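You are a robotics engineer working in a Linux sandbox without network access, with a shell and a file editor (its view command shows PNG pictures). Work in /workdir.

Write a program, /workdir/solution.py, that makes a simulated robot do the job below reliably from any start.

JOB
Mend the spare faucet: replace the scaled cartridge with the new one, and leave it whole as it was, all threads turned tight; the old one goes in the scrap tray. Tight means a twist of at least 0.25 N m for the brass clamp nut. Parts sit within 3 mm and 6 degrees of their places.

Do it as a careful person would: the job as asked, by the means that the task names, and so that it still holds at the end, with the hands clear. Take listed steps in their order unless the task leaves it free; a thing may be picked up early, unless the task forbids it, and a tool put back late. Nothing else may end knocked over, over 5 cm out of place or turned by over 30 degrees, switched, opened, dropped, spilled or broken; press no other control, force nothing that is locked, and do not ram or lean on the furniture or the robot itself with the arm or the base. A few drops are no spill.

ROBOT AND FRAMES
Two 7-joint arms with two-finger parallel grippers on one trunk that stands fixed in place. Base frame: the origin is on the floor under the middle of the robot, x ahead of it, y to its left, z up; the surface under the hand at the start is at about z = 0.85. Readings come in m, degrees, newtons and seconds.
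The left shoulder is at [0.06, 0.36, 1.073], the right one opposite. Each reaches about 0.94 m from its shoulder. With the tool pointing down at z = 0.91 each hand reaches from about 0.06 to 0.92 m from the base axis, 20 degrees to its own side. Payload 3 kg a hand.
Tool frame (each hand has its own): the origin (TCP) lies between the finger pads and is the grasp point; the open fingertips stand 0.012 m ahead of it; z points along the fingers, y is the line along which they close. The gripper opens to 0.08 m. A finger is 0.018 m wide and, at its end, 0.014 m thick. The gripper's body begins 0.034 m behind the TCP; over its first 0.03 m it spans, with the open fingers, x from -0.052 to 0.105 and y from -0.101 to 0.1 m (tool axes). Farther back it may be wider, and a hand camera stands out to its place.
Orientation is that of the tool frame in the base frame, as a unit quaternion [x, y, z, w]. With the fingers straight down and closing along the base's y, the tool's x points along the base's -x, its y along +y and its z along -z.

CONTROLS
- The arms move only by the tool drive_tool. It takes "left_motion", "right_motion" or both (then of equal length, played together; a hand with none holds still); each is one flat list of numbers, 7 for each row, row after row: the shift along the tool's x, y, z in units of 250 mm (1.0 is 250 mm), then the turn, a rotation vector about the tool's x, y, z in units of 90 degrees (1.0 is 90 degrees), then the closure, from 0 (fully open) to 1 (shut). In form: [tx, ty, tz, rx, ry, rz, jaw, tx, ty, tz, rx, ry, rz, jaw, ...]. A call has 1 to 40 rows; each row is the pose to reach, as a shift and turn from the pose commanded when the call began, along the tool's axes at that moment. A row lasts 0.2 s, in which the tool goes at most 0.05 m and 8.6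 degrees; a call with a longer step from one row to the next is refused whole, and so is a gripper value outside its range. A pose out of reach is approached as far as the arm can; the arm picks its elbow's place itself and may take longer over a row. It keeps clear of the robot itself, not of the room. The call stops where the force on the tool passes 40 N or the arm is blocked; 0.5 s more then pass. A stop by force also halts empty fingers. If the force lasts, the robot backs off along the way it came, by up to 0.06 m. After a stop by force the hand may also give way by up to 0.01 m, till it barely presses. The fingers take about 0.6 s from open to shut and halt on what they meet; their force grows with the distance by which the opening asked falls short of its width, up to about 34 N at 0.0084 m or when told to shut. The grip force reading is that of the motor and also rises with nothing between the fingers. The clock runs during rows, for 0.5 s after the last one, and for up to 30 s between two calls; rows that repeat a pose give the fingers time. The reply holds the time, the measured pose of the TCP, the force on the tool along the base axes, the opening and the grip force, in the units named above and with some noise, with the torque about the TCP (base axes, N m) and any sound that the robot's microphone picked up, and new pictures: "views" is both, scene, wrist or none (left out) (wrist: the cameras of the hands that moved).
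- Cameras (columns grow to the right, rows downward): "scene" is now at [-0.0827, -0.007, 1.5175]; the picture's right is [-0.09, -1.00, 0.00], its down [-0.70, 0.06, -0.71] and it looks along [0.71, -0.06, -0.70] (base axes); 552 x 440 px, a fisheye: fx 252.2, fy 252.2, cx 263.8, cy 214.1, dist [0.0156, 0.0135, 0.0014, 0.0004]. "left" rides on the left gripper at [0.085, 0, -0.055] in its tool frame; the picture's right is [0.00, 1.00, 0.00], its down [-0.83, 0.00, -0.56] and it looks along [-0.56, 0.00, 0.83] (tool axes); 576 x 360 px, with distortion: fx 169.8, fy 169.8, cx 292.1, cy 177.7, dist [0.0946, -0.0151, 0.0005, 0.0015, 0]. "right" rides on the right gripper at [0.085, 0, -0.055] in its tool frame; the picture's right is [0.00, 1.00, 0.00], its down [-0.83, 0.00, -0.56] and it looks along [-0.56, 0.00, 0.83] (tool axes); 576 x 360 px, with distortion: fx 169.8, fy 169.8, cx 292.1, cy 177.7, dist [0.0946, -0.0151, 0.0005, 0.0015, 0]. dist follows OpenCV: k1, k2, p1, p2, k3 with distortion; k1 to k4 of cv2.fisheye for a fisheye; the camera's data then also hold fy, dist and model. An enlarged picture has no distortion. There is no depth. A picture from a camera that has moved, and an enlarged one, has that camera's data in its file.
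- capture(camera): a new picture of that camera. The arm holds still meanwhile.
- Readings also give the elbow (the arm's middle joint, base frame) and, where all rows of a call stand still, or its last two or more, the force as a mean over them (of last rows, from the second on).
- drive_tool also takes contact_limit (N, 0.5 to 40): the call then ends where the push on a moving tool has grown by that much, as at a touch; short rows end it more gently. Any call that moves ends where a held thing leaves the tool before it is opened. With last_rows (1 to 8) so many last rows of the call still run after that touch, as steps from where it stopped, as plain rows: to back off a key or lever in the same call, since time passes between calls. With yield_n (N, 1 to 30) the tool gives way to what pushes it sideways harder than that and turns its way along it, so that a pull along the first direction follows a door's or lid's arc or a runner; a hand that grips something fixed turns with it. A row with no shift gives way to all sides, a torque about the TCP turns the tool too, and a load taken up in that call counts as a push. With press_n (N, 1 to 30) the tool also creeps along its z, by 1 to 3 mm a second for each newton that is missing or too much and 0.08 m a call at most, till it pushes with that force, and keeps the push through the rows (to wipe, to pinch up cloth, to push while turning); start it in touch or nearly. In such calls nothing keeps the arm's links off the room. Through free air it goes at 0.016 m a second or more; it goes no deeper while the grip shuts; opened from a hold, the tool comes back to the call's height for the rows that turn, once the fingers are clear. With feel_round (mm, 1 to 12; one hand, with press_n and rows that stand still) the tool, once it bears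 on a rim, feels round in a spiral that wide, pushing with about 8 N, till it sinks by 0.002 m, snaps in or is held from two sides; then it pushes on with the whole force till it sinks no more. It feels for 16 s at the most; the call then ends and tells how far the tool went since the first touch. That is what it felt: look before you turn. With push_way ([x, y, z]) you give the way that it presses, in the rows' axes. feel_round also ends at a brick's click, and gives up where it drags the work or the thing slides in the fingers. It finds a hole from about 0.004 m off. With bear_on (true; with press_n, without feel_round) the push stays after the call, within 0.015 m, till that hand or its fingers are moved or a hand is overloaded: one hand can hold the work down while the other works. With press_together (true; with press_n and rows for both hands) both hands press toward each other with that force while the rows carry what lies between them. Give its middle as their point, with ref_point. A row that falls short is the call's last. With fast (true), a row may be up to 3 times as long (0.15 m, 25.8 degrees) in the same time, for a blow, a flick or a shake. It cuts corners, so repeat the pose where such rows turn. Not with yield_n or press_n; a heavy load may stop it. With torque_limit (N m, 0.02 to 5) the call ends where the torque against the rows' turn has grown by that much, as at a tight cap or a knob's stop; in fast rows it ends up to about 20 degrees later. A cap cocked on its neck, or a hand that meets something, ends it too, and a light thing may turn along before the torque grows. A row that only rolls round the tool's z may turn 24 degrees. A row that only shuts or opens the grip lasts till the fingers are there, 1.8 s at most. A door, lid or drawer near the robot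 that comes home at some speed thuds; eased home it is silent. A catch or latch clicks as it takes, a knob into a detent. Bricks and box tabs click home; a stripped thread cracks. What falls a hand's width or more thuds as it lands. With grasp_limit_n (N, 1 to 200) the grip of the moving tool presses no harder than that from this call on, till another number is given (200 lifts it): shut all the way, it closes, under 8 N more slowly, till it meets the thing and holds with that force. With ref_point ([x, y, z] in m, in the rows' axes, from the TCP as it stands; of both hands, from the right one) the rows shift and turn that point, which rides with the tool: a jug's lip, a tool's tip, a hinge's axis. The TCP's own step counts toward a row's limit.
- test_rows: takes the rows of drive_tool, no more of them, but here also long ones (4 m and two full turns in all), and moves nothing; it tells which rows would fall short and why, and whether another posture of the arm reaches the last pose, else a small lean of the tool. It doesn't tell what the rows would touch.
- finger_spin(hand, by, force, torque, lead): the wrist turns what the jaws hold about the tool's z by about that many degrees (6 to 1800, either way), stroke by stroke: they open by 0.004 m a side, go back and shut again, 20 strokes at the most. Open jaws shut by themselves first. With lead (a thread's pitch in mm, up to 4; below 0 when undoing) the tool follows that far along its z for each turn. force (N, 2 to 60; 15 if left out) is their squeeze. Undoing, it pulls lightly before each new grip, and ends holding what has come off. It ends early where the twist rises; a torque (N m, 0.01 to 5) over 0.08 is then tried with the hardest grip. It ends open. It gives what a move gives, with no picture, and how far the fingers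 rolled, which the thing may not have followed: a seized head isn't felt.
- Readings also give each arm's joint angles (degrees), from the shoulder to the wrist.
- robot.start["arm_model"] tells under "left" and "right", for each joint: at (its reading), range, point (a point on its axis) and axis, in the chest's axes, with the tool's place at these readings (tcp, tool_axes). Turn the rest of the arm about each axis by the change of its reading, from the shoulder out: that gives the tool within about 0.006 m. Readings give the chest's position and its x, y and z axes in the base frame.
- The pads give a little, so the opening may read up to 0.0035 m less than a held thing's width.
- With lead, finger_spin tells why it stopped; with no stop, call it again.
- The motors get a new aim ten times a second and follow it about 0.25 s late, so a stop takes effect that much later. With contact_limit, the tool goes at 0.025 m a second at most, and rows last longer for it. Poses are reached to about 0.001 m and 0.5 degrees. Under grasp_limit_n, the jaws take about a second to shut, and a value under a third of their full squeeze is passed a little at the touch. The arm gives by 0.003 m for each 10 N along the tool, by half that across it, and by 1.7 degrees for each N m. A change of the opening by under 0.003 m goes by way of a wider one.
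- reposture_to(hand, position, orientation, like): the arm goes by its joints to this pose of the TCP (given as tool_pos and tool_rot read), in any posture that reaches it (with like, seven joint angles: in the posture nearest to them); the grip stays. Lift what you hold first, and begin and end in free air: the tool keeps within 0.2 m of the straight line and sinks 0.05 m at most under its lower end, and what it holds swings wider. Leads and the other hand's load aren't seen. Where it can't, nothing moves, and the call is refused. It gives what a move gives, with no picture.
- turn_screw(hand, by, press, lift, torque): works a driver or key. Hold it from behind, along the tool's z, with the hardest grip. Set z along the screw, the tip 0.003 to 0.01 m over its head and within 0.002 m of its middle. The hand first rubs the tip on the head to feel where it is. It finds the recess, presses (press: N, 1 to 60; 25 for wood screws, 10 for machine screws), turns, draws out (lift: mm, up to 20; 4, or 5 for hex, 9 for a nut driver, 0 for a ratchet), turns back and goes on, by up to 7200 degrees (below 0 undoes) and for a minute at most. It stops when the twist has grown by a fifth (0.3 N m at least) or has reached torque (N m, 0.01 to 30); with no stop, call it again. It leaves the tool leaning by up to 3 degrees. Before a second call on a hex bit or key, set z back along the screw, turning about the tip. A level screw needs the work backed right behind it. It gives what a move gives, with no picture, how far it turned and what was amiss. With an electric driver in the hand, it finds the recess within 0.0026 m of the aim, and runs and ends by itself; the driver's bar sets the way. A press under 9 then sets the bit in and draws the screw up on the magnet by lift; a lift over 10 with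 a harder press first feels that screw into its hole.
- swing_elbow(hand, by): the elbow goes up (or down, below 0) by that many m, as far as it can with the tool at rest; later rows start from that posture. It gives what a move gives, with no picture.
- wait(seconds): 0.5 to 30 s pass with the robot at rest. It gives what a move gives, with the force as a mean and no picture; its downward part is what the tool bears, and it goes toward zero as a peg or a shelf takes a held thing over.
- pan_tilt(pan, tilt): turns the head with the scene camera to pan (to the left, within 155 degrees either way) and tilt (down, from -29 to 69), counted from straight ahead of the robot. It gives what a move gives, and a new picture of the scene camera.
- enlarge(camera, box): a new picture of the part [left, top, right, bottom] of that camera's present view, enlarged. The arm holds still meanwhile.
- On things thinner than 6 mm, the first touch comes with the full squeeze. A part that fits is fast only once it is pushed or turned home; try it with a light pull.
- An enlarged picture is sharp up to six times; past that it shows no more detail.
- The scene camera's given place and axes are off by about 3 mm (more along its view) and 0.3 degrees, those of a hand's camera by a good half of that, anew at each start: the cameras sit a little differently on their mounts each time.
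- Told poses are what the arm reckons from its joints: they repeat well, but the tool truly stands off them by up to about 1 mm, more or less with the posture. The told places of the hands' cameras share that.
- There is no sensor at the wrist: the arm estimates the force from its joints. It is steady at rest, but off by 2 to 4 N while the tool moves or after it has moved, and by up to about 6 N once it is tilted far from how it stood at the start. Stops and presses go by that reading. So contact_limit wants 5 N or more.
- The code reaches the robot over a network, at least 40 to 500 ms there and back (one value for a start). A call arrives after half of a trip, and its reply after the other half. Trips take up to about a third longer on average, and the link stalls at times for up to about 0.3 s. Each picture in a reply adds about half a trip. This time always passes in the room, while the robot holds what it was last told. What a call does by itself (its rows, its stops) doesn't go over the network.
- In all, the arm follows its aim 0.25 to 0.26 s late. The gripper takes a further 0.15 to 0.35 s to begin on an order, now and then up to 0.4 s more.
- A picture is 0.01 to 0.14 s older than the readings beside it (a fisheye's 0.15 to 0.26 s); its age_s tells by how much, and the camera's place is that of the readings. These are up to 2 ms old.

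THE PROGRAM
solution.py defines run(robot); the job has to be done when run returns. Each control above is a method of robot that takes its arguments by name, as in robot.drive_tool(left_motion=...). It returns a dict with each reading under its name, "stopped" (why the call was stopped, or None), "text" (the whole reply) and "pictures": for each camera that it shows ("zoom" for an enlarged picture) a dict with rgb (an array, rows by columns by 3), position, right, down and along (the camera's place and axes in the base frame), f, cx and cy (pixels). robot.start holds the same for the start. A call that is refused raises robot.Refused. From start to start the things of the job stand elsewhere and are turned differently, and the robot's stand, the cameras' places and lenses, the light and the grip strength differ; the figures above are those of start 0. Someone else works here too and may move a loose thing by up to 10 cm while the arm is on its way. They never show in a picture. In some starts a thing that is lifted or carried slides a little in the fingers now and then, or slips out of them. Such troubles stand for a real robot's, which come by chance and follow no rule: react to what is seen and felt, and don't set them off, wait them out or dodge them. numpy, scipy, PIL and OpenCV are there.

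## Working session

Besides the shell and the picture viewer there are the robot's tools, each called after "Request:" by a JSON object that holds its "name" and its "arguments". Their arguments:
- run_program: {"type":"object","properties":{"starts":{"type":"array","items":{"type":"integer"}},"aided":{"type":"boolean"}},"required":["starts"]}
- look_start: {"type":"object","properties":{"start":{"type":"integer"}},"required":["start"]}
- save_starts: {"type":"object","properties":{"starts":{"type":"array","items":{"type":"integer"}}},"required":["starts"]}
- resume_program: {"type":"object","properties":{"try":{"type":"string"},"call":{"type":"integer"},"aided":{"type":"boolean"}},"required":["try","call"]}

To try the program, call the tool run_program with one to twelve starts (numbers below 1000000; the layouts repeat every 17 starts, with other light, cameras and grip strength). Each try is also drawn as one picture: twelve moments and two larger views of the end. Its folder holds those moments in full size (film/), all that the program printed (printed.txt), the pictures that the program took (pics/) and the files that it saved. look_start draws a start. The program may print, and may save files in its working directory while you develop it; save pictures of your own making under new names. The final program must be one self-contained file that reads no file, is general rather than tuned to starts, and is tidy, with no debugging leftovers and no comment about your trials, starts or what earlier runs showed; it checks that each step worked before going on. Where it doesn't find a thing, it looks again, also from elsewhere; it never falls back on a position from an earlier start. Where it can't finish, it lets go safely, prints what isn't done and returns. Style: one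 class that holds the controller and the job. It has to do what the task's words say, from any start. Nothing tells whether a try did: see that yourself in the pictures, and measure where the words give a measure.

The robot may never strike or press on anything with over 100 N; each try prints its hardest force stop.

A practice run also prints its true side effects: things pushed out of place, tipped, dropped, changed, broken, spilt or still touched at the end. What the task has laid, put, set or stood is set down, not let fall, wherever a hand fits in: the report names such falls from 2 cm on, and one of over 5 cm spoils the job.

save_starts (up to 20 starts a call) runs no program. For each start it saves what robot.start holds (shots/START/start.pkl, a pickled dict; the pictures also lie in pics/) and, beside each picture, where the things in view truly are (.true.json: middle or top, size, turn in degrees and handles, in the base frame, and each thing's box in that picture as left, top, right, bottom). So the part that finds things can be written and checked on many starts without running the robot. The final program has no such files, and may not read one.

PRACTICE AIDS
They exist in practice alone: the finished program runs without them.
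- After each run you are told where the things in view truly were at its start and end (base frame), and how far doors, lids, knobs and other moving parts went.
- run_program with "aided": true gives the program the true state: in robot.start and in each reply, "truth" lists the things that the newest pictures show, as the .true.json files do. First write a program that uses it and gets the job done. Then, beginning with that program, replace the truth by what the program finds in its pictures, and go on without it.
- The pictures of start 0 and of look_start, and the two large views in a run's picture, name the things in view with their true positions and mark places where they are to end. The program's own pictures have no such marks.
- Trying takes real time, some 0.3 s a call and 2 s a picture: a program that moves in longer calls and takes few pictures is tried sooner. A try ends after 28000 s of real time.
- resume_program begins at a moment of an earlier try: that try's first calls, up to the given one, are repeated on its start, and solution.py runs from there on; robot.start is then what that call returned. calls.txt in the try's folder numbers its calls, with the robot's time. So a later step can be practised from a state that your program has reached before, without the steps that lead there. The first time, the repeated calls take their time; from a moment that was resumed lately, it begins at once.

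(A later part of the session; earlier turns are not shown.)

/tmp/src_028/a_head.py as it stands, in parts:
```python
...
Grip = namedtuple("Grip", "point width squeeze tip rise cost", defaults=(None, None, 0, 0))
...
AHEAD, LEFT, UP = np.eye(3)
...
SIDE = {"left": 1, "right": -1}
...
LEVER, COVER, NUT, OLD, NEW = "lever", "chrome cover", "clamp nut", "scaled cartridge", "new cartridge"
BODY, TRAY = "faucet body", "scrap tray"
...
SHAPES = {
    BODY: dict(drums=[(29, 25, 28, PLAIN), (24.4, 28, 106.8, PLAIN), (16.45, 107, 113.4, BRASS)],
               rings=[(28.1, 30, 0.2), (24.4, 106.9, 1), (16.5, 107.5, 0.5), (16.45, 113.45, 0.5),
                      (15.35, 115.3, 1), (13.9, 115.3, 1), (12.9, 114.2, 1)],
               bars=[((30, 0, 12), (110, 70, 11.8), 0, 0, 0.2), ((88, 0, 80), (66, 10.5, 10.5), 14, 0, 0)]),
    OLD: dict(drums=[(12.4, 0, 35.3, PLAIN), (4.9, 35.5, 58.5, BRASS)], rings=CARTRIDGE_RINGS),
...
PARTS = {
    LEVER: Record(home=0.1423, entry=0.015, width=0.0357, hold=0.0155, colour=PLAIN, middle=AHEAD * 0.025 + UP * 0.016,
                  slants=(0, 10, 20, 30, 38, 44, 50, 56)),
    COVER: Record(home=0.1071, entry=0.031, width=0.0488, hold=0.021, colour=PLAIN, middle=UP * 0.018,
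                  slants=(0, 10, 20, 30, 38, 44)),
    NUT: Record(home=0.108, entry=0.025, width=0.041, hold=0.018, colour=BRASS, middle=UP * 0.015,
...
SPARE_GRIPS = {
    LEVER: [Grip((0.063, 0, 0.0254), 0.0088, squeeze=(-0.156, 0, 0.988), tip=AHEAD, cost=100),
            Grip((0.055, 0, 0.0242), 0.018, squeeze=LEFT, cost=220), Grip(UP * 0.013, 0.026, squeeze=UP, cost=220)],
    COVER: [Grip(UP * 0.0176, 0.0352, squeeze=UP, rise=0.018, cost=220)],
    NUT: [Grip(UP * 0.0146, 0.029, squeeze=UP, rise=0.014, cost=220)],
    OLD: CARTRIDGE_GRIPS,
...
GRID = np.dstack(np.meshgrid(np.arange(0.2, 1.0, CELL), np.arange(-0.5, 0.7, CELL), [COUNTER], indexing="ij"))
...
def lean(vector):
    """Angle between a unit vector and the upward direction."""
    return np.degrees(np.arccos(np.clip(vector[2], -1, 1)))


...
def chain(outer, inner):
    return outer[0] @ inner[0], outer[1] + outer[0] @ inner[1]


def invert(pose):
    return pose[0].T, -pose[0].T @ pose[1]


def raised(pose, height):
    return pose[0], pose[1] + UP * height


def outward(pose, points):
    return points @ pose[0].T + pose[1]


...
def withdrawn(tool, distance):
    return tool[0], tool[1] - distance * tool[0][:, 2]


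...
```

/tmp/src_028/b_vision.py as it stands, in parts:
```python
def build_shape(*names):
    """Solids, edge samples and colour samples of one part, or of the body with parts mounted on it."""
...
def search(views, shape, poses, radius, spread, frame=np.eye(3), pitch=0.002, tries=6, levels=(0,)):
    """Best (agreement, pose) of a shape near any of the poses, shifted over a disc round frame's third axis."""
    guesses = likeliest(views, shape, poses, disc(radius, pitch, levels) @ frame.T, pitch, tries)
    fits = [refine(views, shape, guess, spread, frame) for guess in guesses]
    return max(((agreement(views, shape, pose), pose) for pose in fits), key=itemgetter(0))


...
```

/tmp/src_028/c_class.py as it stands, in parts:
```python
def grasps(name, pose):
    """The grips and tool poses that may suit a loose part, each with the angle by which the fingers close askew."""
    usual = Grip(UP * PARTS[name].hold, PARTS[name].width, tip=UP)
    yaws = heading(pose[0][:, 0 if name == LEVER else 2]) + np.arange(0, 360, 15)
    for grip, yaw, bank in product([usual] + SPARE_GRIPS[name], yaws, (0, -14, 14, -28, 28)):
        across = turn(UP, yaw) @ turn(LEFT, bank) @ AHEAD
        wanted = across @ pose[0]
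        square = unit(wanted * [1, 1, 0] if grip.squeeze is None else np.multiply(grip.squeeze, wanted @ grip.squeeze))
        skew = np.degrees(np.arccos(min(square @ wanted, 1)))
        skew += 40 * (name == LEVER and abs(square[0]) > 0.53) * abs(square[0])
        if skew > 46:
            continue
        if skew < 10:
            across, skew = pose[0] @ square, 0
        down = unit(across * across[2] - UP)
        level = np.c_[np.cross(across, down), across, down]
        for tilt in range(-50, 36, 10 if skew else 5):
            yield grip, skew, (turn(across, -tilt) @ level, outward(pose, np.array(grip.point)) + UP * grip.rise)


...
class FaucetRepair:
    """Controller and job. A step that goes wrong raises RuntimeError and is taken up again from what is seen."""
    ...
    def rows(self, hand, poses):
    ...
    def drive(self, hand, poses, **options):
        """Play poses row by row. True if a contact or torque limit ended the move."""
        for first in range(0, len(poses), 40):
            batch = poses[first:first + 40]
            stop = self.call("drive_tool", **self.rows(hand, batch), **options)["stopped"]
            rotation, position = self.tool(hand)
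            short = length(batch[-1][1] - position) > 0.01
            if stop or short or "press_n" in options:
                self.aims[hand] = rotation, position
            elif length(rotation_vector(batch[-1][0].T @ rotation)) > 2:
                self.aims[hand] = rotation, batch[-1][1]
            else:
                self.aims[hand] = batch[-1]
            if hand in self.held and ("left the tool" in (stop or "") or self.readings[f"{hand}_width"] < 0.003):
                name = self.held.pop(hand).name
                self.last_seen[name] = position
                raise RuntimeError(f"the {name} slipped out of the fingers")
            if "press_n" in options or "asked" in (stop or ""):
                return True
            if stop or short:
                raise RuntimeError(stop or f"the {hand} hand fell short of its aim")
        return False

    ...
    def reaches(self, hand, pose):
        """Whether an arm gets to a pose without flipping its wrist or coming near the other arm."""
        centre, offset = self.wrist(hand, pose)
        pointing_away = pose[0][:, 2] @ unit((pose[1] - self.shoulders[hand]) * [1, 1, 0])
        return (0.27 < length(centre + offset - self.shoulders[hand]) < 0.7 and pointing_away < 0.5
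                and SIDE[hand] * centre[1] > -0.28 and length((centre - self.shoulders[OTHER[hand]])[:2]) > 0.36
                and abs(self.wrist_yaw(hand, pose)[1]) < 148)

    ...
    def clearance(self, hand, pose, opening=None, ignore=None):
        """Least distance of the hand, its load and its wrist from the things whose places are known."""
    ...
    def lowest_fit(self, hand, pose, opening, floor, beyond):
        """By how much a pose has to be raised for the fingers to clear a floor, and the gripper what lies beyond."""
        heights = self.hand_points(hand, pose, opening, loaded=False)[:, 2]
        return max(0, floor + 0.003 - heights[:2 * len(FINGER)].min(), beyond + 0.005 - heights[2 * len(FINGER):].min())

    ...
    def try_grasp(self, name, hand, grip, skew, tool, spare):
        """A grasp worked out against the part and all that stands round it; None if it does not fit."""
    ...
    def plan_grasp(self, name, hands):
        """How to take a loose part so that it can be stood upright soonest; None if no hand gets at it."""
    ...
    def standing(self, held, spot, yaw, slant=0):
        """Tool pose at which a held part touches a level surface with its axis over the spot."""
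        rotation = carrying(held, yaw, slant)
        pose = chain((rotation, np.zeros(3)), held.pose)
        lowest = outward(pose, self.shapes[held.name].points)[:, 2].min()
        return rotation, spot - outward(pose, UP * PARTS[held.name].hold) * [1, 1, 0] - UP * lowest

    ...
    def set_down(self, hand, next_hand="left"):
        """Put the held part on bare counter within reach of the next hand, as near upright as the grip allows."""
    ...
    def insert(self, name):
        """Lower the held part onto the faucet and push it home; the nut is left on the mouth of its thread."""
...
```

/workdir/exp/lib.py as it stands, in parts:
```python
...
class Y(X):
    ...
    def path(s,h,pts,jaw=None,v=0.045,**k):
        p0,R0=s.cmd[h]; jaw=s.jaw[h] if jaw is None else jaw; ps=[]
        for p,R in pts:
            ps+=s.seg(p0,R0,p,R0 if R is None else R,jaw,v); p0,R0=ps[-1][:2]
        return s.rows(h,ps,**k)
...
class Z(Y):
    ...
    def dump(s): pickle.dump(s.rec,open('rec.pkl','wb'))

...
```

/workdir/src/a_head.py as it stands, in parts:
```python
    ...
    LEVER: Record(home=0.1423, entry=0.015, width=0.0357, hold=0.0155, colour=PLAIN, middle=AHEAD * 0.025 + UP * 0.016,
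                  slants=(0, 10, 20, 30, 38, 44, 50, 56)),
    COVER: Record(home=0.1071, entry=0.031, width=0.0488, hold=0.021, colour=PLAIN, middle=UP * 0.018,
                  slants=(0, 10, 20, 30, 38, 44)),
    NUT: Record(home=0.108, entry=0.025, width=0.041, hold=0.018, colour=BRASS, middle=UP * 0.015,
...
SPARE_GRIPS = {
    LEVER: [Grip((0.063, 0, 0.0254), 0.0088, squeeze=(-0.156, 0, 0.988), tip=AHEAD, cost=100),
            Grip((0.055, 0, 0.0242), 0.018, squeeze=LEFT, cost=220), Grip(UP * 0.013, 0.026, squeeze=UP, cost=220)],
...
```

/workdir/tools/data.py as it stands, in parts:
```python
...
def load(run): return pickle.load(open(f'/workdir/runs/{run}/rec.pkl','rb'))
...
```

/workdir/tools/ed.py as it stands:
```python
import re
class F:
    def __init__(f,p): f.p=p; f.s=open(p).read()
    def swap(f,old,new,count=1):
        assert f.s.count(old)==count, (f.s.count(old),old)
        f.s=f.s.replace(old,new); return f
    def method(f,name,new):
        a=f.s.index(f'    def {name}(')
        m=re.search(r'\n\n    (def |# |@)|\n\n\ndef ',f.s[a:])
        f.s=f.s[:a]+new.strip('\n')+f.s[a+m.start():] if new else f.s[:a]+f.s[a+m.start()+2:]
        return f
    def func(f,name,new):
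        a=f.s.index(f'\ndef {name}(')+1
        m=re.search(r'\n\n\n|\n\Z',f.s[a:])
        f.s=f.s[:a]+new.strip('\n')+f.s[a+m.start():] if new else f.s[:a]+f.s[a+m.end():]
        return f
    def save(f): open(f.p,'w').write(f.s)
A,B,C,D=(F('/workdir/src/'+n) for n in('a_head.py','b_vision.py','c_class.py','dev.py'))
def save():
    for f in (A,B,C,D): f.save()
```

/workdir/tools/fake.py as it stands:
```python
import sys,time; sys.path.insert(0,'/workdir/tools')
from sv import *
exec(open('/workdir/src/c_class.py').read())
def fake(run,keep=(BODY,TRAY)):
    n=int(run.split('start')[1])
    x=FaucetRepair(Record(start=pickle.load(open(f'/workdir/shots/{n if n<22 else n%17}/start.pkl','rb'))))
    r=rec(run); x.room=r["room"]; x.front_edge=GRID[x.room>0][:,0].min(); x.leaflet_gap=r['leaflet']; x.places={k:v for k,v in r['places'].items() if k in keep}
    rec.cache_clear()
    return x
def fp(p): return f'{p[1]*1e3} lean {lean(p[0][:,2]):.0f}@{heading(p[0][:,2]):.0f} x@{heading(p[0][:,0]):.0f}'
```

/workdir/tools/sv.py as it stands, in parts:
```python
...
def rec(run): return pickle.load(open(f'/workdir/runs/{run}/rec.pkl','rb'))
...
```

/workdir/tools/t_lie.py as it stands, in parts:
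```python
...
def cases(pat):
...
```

View /workdir/v/a.png

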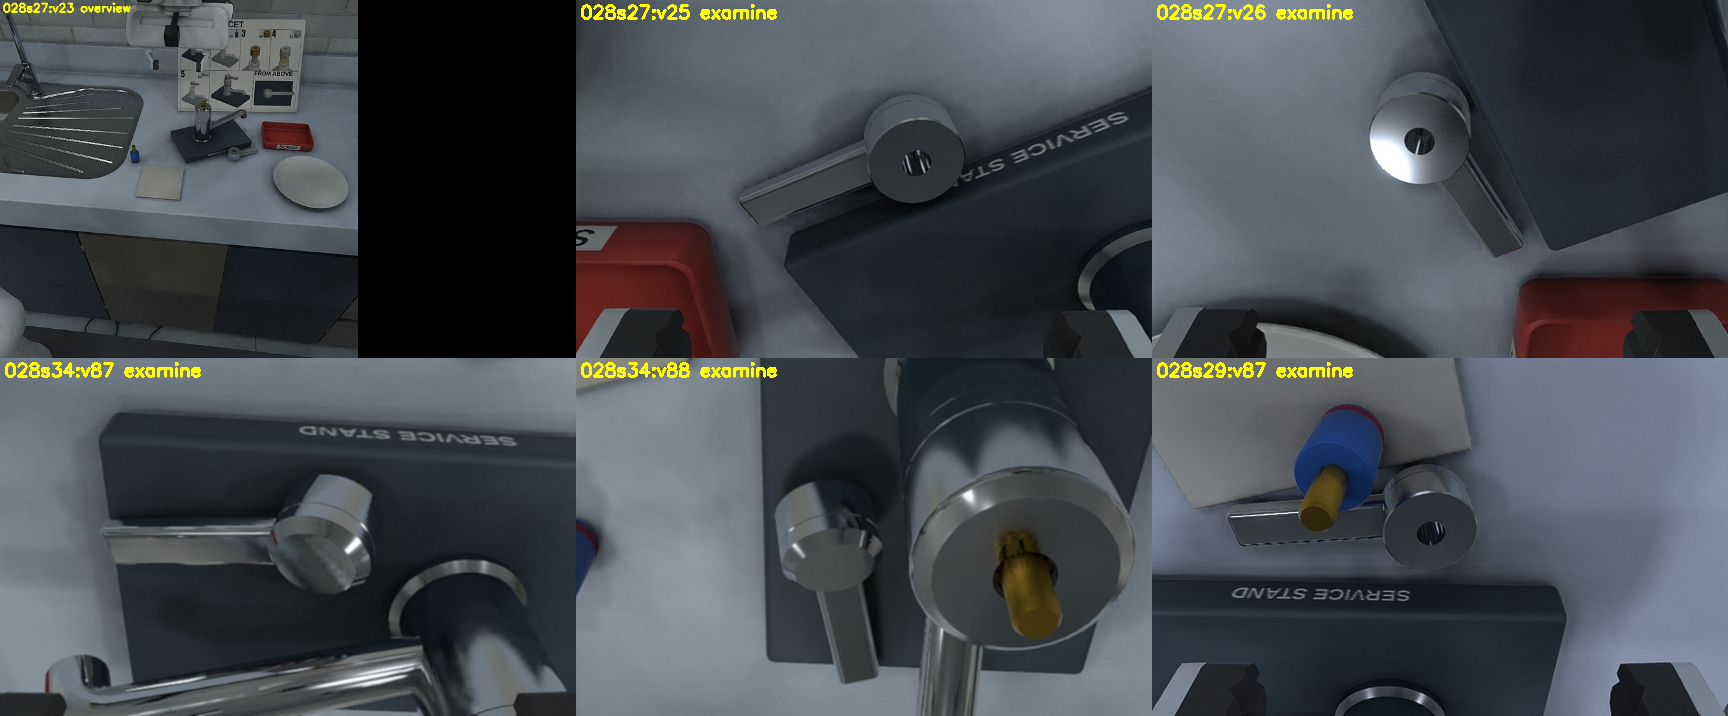

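```bash
cd /workdir; python3 - <<'E'
import sys,re; sys.path.insert(0,'tools')
from ed import *
A.swap("slants=(0, 10, 20, 30, 38, 44, 50, 56)","slants=(0, 10, 20, 30, 38, 44)")
A.swap('''    LEVER: [Grip((0.063''','''    LEVER: [Grip(UP * 0.002, 0.0357, squeeze=AHEAD, tip=UP, rise=0.004),
            Grip((0.063''')
C.swap('''    usual = Grip(UP * PARTS[name].hold, PARTS[name].width, tip=UP)
''','''    usual = Grip(UP * PARTS[name].hold, PARTS[name].width, tip=UP, cost=50 * (name == LEVER and pose[0][2, 2] < -0.5))
''')
C.swap("skew += 40 * (name == LEVER and abs(square[0]) > 0.53)","skew += 40 * (name == LEVER and grip is usual and abs(square[0]) > 0.53)")
save()
E
cat > tools/cases.py <<'E'
# cache every pose for which a grasp was planned after a hunt
from fake import *
import glob,re
names={}
for nm in SHAPES:
    s=build_shape(nm); names[(len(s.points),int(s.colours.sum()))]=nm
out=[]
for d in sorted(glob.glob('/workdir/runs/0[23][14678]_*/rec.pkl')):
    run=d.split('/')[-2]; r=rec(run); last=None; fresh=False
    for l in open(d.replace('rec.pkl','log.txt')):
        if 'slipped out' in l: fresh=True; best=None
        m=re.search(r'hunt#(\d+) v\[(\d+), \d+\] (\S+)',l)
        if m and fresh and (best is None or float(m[3])>best[0]): best=(float(m[3]),int(m[1]),int(m[2]))
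        if '< plan_grasp' in l and fresh and best and best[0]>.55:
            f=r['fits'][best[1]]; v=r['views'][best[2]]; fresh=False
            nm=names[(len(f['shape'].points),int(f['shape'].colours.sum()))]
            pl={k:p for k,p in r['places'].items() if k==TRAY}; body=None
            for s,p in v['screens'][1:]:
                k=names.get((len(s.points),int(s.colours.sum())),BODY); pl[k]=p
                if k==BODY: body=s
            pl[nm]=f['pose']
            out.append(dict(run=run,t=l.split()[0],name=nm,places=pl,body=body,room=r['room'].astype('f4'),leaflet=r['leaflet'].astype('f4')))
    rec.cache_clear()
print(len(out)); pickle.dump(out,open('/workdir/tools/cases.pkl','wb'))
E
cat > tools/t_cases.py <<'E'
from fake import *
from multiprocessing import Pool
cv2.setNumThreads(1)
CS=pickle.load(open('/workdir/tools/cases.pkl','rb'))
def setup(c):
    n=int(c['run'].split('start')[1]); x=FaucetRepair(Record(start=pickle.load(open(f'/workdir/shots/{n%17}/start.pkl','rb'))))
    x.room=c['room']; x.front_edge=GRID[x.room>0][:,0].min(); x.leaflet_gap=c['leaflet']; x.places=dict(c['places']); x.shapes[BODY]=c['body']
    return x
def one(i):
    c=CS[i]; x=setup(c); name=c['name']; plan=x.plan_grasp(name,['left','right']); pose=x.places.pop(name)
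    s=f"{i}:{name[:3]}{lean(pose[0][:,2]):.0f}"
    if not plan: return s+f" NONE {c['run']}@{c['t']}"
    h=plan.hand; x.aims[h]=plan.tool; x.openings[h]=0; x.readings[f'{h}_width']=plan.width or plan.opening-.02
    x.held={h:Record(name=name,width=plan.width,pose=chain(invert(plan.tool),pose))}
    res=[]; x.lower=lambda *a:res.append(a)
    try: x.set_down(h)
    except RuntimeError: res=[['NOROOM']]
    g='skew' if not plan.width else 'foot' if name==LEVER and abs(x.held[h].pose[0][1,0])>.9 else round(plan.width*1e3)
    return s+f" {h[0]}{g} c{plan.cost:.0f} s{res[0][-1]}"
if __name__=='__main__':
    with Pool(2) as P: print(' | '.join(P.map(one,[i for i,c in enumerate(CS) if c['name'][:3] in sys.argv[1:]],1)))
E
cd tools; python3 cases.py; time python3 t_cases.py lev
```

```text
165
0:lev1 lskew c322 s10 | 5:lev20 l36 c11 s0 | 6:lev21 l36 c9 s0 | 12:lev22 lskew c369 s20 | 13:lev26 l36 c14 s0 | 20:lev90 lfoot c189 s90 | 21:lev175 lfoot c277 s100 | 28:lev23 lskew c357 s0 | 29:lev0 l36 c4 s0 | 36:lev17 l36 c8 s0 | 37:lev90 l26 c326 s90 | 42:lev176 lfoot c249 s100 | 43:lev22 l36 c12 s0 | 50:lev172 lfoot c294 s100 | 51:lev21 l36 c8 s0 | 57:lev21 l36 c8 s0 | 59:lev176 lfoot c289 s100 | 60:lev90 lfoot c104 s44 | 61:lev176 l36 c309 s90 | 68:lev90 lfoot c98 s38 | 69:lev90 lfoot c98 s44 | 77:lev14 l36 c7 s0 | 78:lev21 l36 c10 s0 | 84:lev0 l36 c16 s0 | 85:lev0 l36 c16 s0 | 86:lev145 l36 c304 s100 | 87:lev90 lfoot c109 s44 | 94:lev86 r9 c259 s44 | 95:lev175 NONE 027_start35@124.7 | 101:lev53 lskew c343 s10 | 102:lev175 lfoot c257 s110 | 109:lev90 lfoot c156 s44 | 116:lev6 l36 c6 s0 | 117:lev21 l36 c32 s0 | 120:lev22 l36 c49 s0 | 123:lev90 lfoot c95 s44 | 124:lev13 l36 c7 s0 | 125:lev90 lfoot c90 s44 | 126:lev24 lskew c345 s10 | 127:lev2 l36 c12 s0 | 128:lev90 lfoot c92 s44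 | 129:lev1 l36 c1 s0 | 130:lev91 lfoot c150 s44 | 131:lev175 lfoot c263 s100 | 132:lev90 l9 c284 s90 | 133:lev16 l36 c31 s0 | 134:lev21 l36 c12 s0 | 135:lev173 lfoot c295 s110 | 136:lev176 lfoot c249 s100 | 137:lev90 lfoot c119 s38 | 139:lev45 lskew c326 s0 | 140:lev146 l36 c294 s100 | 141:lev90 lfoot c96 s44 | 142:lev90 lfoot c95 s44 | 143:lev90 lfoot c100 s44 | 144:lev177 lfoot c273 s100 | 145:lev175 lfoot c254 s100 | 146:lev177 lfoot c256 s100 | 147:lev176 lfoot c274 s110 | 148:lev176 lfoot c252 s100 | 149:lev21 l36 c8 s0 | 150:lev176 lskew c434 s100 | 151:lev20 lskew c381 s0 | 153:lev21 NONE 028_start34@634.4 | 154:lev1 lskew c436 s10 | 155:lev90 lfoot c94 s44 | 156:lev21 l36 c64 s0 | 157:lev17 l36 c19 s0 | 158:lev176 lfoot c257 s100 | 159:lev0 l36 c35 s0 | 160:lev21 l18 c255 s0 | 161:lev21 lskew c383 s0 | 162:lev90 lfoot c96 s44 | 163:lev21 l36 c18 s0 | 164:lev114 lfoot c204 s90
real	0m54.869s
user	1m47.713s
sys	0m0.671s
```

```bash
cd /workdir/tools; cat > /tmp/foot.py <<'E'
import sys; sys.path.insert(0,'/workdir/tools')
from t_cases import *
x=setup(CS[125]); pose=x.places[LEVER]
for z,rise in product((2,3.5),(2,4,6)):
    SPARE_GRIPS[LEVER][0]=g0=Grip(UP*z/1e3,0.0357,squeeze=AHEAD,tip=UP,rise=rise/1e3); o={}
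    for grip,skew,tool in grasps(LEVER,pose):
        if grip is not g0 or skew: continue
        tip=pose[0][:,2]@tool[0]; up=round(np.degrees(np.arctan2(-tip[0],-tip[2])))
        if up in o or not -96<up<0: continue
        pl=x.try_grasp(LEVER,'left',grip,0,tool,.02)
        if not pl: o[up]='-'; continue
        h=Record(name=LEVER,pose=chain(invert(pl.tool),pose))
        o[up]=next((s for s in range(0,90,1) if x.lowest_fit('left',x.standing(h,np.zeros(3),0,s),.057,-.0025,-.0015)==0),99)
    print(z,rise,sorted(o.items()))
from collections import Counter
for i in (153,95):
    x=setup(CS[i]); pose=x.places[LEVER]; print(fp(chain(invert(x.places[BODY]),pose)),fp(x.places[BODY])); rows=[]
    surface=outward(pose,x.shapes[LEVER].surface); floor=surface[:,2].min()
    for grip,skew,tool in grasps(LEVER,pose):
        lift=x.lowest_fit('left',tool,grip.width+.012,floor,.858)
        if lift>.016: continue
        t=raised(tool,lift); ways=(t,withdrawn(t,.035),withdrawn(t,.07),raised(withdrawn(t,.07),.05))
        if x.clearance('left',t,grip.width+.012,LEVER)<-.001: continue
        gap=min(x.clearance('left',w,grip.width+.012,LEVER) for w in ways)
        rows.append((round(gap*1e3,1),grip.width,round(skew),round(lift*1e3),[h[0] for h in SIDE if all(x.reaches(h,w) for w in ways)],round(lean(-t[0][:,2]))))
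    print(len(rows),sorted(rows)[::-1][:5],'\n',[r for r in sorted(rows)[::-1] if r[4]][:8])
E
python3 /tmp/foot.py
```

```text
2 2 [(-95, 44), (-90, 47), (-85, 45), (-80, 43), (-75, 42), (-70, 40), (-65, 39), (-60, '-'), (-55, '-')]
2 4 [(-95, 44), (-90, 40), (-85, 41), (-80, 41), (-75, 41), (-70, 40), (-65, 39), (-60, '-'), (-55, '-')]
2 6 [(-95, 43), (-90, 39), (-85, 36), (-80, 37), (-75, 37), (-70, 37), (-65, 37), (-60, 36), (-55, '-')]
3.5 2 [(-95, 44), (-90, 41), (-85, 40), (-80, 39), (-75, '-'), (-70, '-'), (-65, '-'), (-60, '-'), (-55, '-')]
3.5 4 [(-95, '-'), (-90, 39), (-85, 36), (-80, 37), (-75, '-'), (-70, '-'), (-65, '-'), (-60, '-'), (-55, '-')]
3.5 6 [(-95, 42), (-90, 38), (-85, 34), (-80, 32), (-75, 33), (-70, '-'), (-65, '-'), (-60, '-'), (-55, '-')]
[ 55.85 -46.32  32.03] lean 21@36 x@9 [706.22  89.4  850.  ] lean 0@0 x@-94
170 [(np.float64(8.1), 0.0357, 45, 0, ['r'], 50), (np.float64(6.0), 0.0357, 45, 0, ['r'], 40), (np.float64(5.1), 0.0357, 46, 13, ['l'], 55), (np.float64(5.1), 0.0357, 46, 13, ['l'], 47), (np.float64(5.1), 0.0357, 46, 13, ['l'], 40)] 
 [(np.float64(8.1), 0.0357, 45, 0, ['r'], 50), (np.float64(6.0), 0.0357, 45, 0, ['r'], 40), (np.float64(5.1), 0.0357, 46, 13, ['l'], 55), (np.float64(5.1), 0.0357, 46, 13, ['l'], 47), (np.float64(5.1), 0.0357, 46, 13, ['l'], 40), (np.float64(5.1), 0.0357, 46, 6, ['l'], 51), (np.float64(5.1), 0.0357, 46, 6, ['l'], 42), (np.float64(5.1), 0.0357, 45, 6, ['l', 'r'], 24)]
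[90.23 59.62 53.58] lean 175@-157 x@-162 [737.37 132.59 850.  ] lean 0@0 x@-72
290 [(np.float64(18.9), 0.0357, 30, 0, [], 10), (np.float64(18.9), 0.0357, 16, 0, [], 10), (np.float64(17.9), 0.0357, 30, 0, [], 20), (np.float64(17.9), 0.0357, 16, 0, [], 20), (np.float64(17.9), 0.0357, 16, 0, [], 20)] 
 [(np.float64(6.6), 0.0357, 35, 0, ['l'], 17), (np.float64(5.5), 0.0357, 36, 3, ['l'], 30), (np.float64(5.5), 0.0357, 36, 3, ['l'], 30), (np.float64(5.3), 0.0357, 44, 2, ['l'], 28), (np.float64(4.0), 0.0357, 35, 0, ['l'], 17), (np.float64(1.9), 0.0357, 39, 5, ['l'], 10), (np.float64(1.4), 0.0357, 12, 15, ['l'], 33), (np.float64(0.6), 0.0357, 30, 0, ['l'], 20)]
```

```bash
cd /workdir; ls; wc -l src/*
```

```text
exp
good_025.py.txt
pics
runs
shots
solution.py
src
start0
tools
v
  187 src/a_head.py
  366 src/b_vision.py
  954 src/c_class.py
   85 src/dev.py
   32 src/v0.py
 1624 total
```

```bash
cd /workdir; cat src/a_head.py
```

```text
"""Replace the cartridge of the spare faucet.

Lever, cover and clamp nut come off and are set down on bare counter, the scaled
cartridge goes into the scrap tray, and the faucet is built up again round the new one.
Things are located by fitting the edges of their shapes to enlarged pictures.
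A pose is a pair (rotation matrix, position in m); a part's origin is the middle of its foot.
"""
from collections import namedtuple
from itertools import product
from operator import itemgetter
from types import SimpleNamespace as Record

import cv2
import numpy as np
from scipy.spatial.transform import Rotation

Grip = namedtuple("Grip", "point width squeeze tip rise cost", defaults=(None, None, 0, 0))

COUNTER = 0.85
DEEPEST = COUNTER - 0.019
AHEAD, LEFT, UP = np.eye(3)
FINGERS_DOWN = np.diag([-1.0, 1.0, -1.0])
SIDE = {"left": 1, "right": -1}
OTHER = {"left": "right", "right": "left"}

LEVER, COVER, NUT, OLD, NEW = "lever", "chrome cover", "clamp nut", "scaled cartridge", "new cartridge"
BODY, TRAY = "faucet body", "scrap tray"
PLAIN, BRASS, BLUE, RED = range(4)

# Shapes in mm. drums: (radius, foot, top, colour); rings: (radius, height, weight);
# bars: (middle, half size, rise in degrees, bevel, weight).
CARTRIDGE_RINGS = [(3.95, 60, 1.5), (4.9, 58.5, 0.5), (4.8, 35.5, 1), (12.3, 35.3, 1), (12.2, 0.5, 1)]
SHAPES = {
    BODY: dict(drums=[(29, 25, 28, PLAIN), (24.4, 28, 106.8, PLAIN), (16.45, 107, 113.4, BRASS)],
               rings=[(28.1, 30, 0.2), (24.4, 106.9, 1), (16.5, 107.5, 0.5), (16.45, 113.45, 0.5),
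                      (15.35, 115.3, 1), (13.9, 115.3, 1), (12.9, 114.2, 1)],
               bars=[((30, 0, 12), (110, 70, 11.8), 0, 0, 0.2), ((88, 0, 80), (66, 10.5, 10.5), 14, 0, 0)]),
    OLD: dict(drums=[(12.4, 0, 35.3, PLAIN), (4.9, 35.5, 58.5, BRASS)], rings=CARTRIDGE_RINGS),
    NEW: dict(drums=[(12.4, 0, 35.3, BLUE), (4.9, 35.5, 58.5, BRASS)], rings=CARTRIDGE_RINGS),
    NUT: dict(drums=[(20.5, 0, 28.5, BRASS)],
              rings=[(6.8, 29.2, 1.5), (20.47, 28.5, 1), (20.7, 11.8, 0.3), (20.5, 0.7, 1), (17, 0, 1)]),
    COVER: dict(drums=[(24.4, 0, 30.7, PLAIN), (19.8, 30.7, 35.1, PLAIN)],
                rings=[(6.9, 35.2, 1.5), (19.85, 35.2, 1), (24.37, 30.7, 1), (24.35, 0.35, 0.5), (21.5, 0, 1)]),
    LEVER: dict(drums=[(17.85, 0, 22, PLAIN), (13.9, 22, 26, PLAIN)],
                rings=[(13.9, 26.15, 1.5), (17.87, 22.1, 1.5), (17.8, 0.4, 0.7), (5.2, 0, 1.5)],
                bars=[((47, 0, 22.9), (32.5, 9, 4.4), 9, 2, 0.3)]),
    TRAY: dict(bars=[((0, y, 15), (75, 1.5, 15), 0, 0, 0) for y in (-53.5, 53.5)]
               + [((x, 0, 15), (1.5, 55, 15), 0, 0, 0) for x in (-73.5, 73.5)]),
}

# home: height of the mounted part's foot over the counter; entry: how far over that it first meets the faucet;
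# hold: height of the usual grasp point over its foot; colour: what gives it away from afar;
# slants: angles off the upright from which it settles on its foot when let go.
CARTRIDGE = dict(home=0.097, entry=0.019, width=0.0248, hold=0.0325, middle=UP * 0.028, slants=(0, 8, 16))
PARTS = {
    LEVER: Record(home=0.1423, entry=0.015, width=0.0357, hold=0.0155, colour=PLAIN, middle=AHEAD * 0.025 + UP * 0.016,
                  slants=(0, 10, 20, 30, 38, 44)),
    COVER: Record(home=0.1071, entry=0.031, width=0.0488, hold=0.021, colour=PLAIN, middle=UP * 0.018,
                  slants=(0, 10, 20, 30, 38, 44)),
    NUT: Record(home=0.108, entry=0.025, width=0.041, hold=0.018, colour=BRASS, middle=UP * 0.015,
                slants=(0, 10, 20, 30, 38, 44)),
    OLD: Record(colour=BRASS, **CARTRIDGE),
    NEW: Record(colour=BLUE, **CARTRIDGE),
}
LYING = (90, 100, 110, 180)

# Other grips, for a part that lies where the usual one does not fit. squeeze: the only direction in which the
# fingers can close, if there is just one; tip: what should point up when it is set down; rise: extra height.
CARTRIDGE_GRIPS = [Grip(UP * 0.049, 0.0097, tip=UP, cost=100), Grip(UP * 0.03, 0.06, squeeze=UP, cost=220)]
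SPARE_GRIPS = {
    LEVER: [Grip(UP * 0.002, 0.0357, squeeze=AHEAD, tip=UP, rise=0.004),
            Grip((0.063, 0, 0.0254), 0.0088, squeeze=(-0.156, 0, 0.988), tip=AHEAD, cost=100),
            Grip((0.055, 0, 0.0242), 0.018, squeeze=LEFT, cost=220), Grip(UP * 0.013, 0.026, squeeze=UP, cost=220)],
    COVER: [Grip(UP * 0.0176, 0.0352, squeeze=UP, rise=0.018, cost=220)],
    NUT: [Grip(UP * 0.0146, 0.029, squeeze=UP, rise=0.014, cost=220)],
    OLD: CARTRIDGE_GRIPS,
    NEW: CARTRIDGE_GRIPS,
}

LEAFLET_FACE = np.array([0.88, 0.47])
CELL = 0.004
GRID = np.dstack(np.meshgrid(np.arange(0.2, 1.0, CELL), np.arange(-0.5, 0.7, CELL), [COUNTER], indexing="ij"))
WORK_BAND = (GRID[..., 0] > 0.52) & (GRID[..., 0] < 0.8)
DIRECTIONS = 12
PASSABLE = 0.38
ANY_WAY = (0.006, 0.006, 0.008, 10, 10, 10)

WIDEST = 0.08
THREAD_PITCH = 0.0015
THREAD_LENGTH = 0.0045
TIGHT = 0.25
TWIST_MARGIN = 0.2
STANDOFF = 0.07
HEADROOM = 0.065
REST = {"left": (0.45, 0.45, 1.22), "right": (0.47, -0.43, 1.22)}
LOOKOUTS = [(0.55, 0.08, 1.2), (0.6, 0.38, 1.2), (0.45, -0.12, 1.2)]


def turn(axis, degrees):
    return Rotation.from_rotvec(np.multiply(axis, degrees), degrees=True).as_matrix()


def rotation_vector(rotation):
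    return Rotation.from_matrix(rotation).as_rotvec(degrees=True)


def length(vectors):
    return np.linalg.norm(vectors, axis=-1)


def unit(vectors):
    return vectors / (length(vectors)[..., None] + 1e-12)


def heading(vector):
    return np.degrees(np.arctan2(vector[1], vector[0]))


def lean(vector):
    """Angle between a unit vector and the upward direction."""
    return np.degrees(np.arccos(np.clip(vector[2], -1, 1)))


def wrap(degrees):
    return (degrees + 180) % 360 - 180


def chain(outer, inner):
    return outer[0] @ inner[0], outer[1] + outer[0] @ inner[1]


def invert(pose):
    return pose[0].T, -pose[0].T @ pose[1]


def raised(pose, height):
    return pose[0], pose[1] + UP * height


def outward(pose, points):
    return points @ pose[0].T + pose[1]


def inward(pose, points):
    return (points - pose[1]) @ pose[0]


def circle(count):
    angles = np.arange(count) * 2 * np.pi / count
    return np.c_[np.cos(angles), np.sin(angles), np.zeros(count)]


def camera_pose(picture):
    return np.array([picture[key] for key in ("right", "down", "along")]).T, np.array(picture["position"], float)


def righting(vector, short=0):
    """The smallest rotation that brings a unit vector upright, or to within so many degrees of that."""
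    return turn(unit(np.cross(vector, UP) + 1e-9 * AHEAD), max(lean(vector) - short, 0))


def pointing_down(yaw, tilt=0):
    """Tool orientation whose camera looks toward yaw; a tilt above zero lowers the camera's side."""
    return turn(UP, yaw) @ turn(LEFT, -tilt) @ FINGERS_DOWN


def swing_and_yaw(rotation):
    """A tool orientation as the lean of its fingers (a rotation vector) and its yaw."""
    upright = righting(-rotation[:, 2])
    return rotation_vector(upright.T), heading(-(upright @ rotation)[:, 0])


def withdrawn(tool, distance):
    return tool[0], tool[1] - distance * tool[0][:, 2]


def lattice(*spans):
    """Points that fill a box given by its spans in mm."""
    axes = [np.linspace(low, high, int(np.ceil(abs(high - low) / 15)) + 1) for low, high in spans]
    return np.array(list(product(*axes))) / 1000


FINGER = np.vstack([lattice((-9, 9), (0, 14), (-12, 12)), lattice((-12, 12), (12, 27), (-34, -22))])
HAND = np.vstack([lattice((-14, 14), (-93, 93), (-34, -34)), lattice((-20, 20), (-100, 100), (-60, -45)),
                  lattice((-52, -30), (-17, 17), (-75, -45)), lattice((75, 95), (-17, 17), (-48, -48)),
                  lattice((60, 105), (-17, 17), (-75, -60)), lattice((-22, 22), (-100, 100), (-100, -100))])
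```

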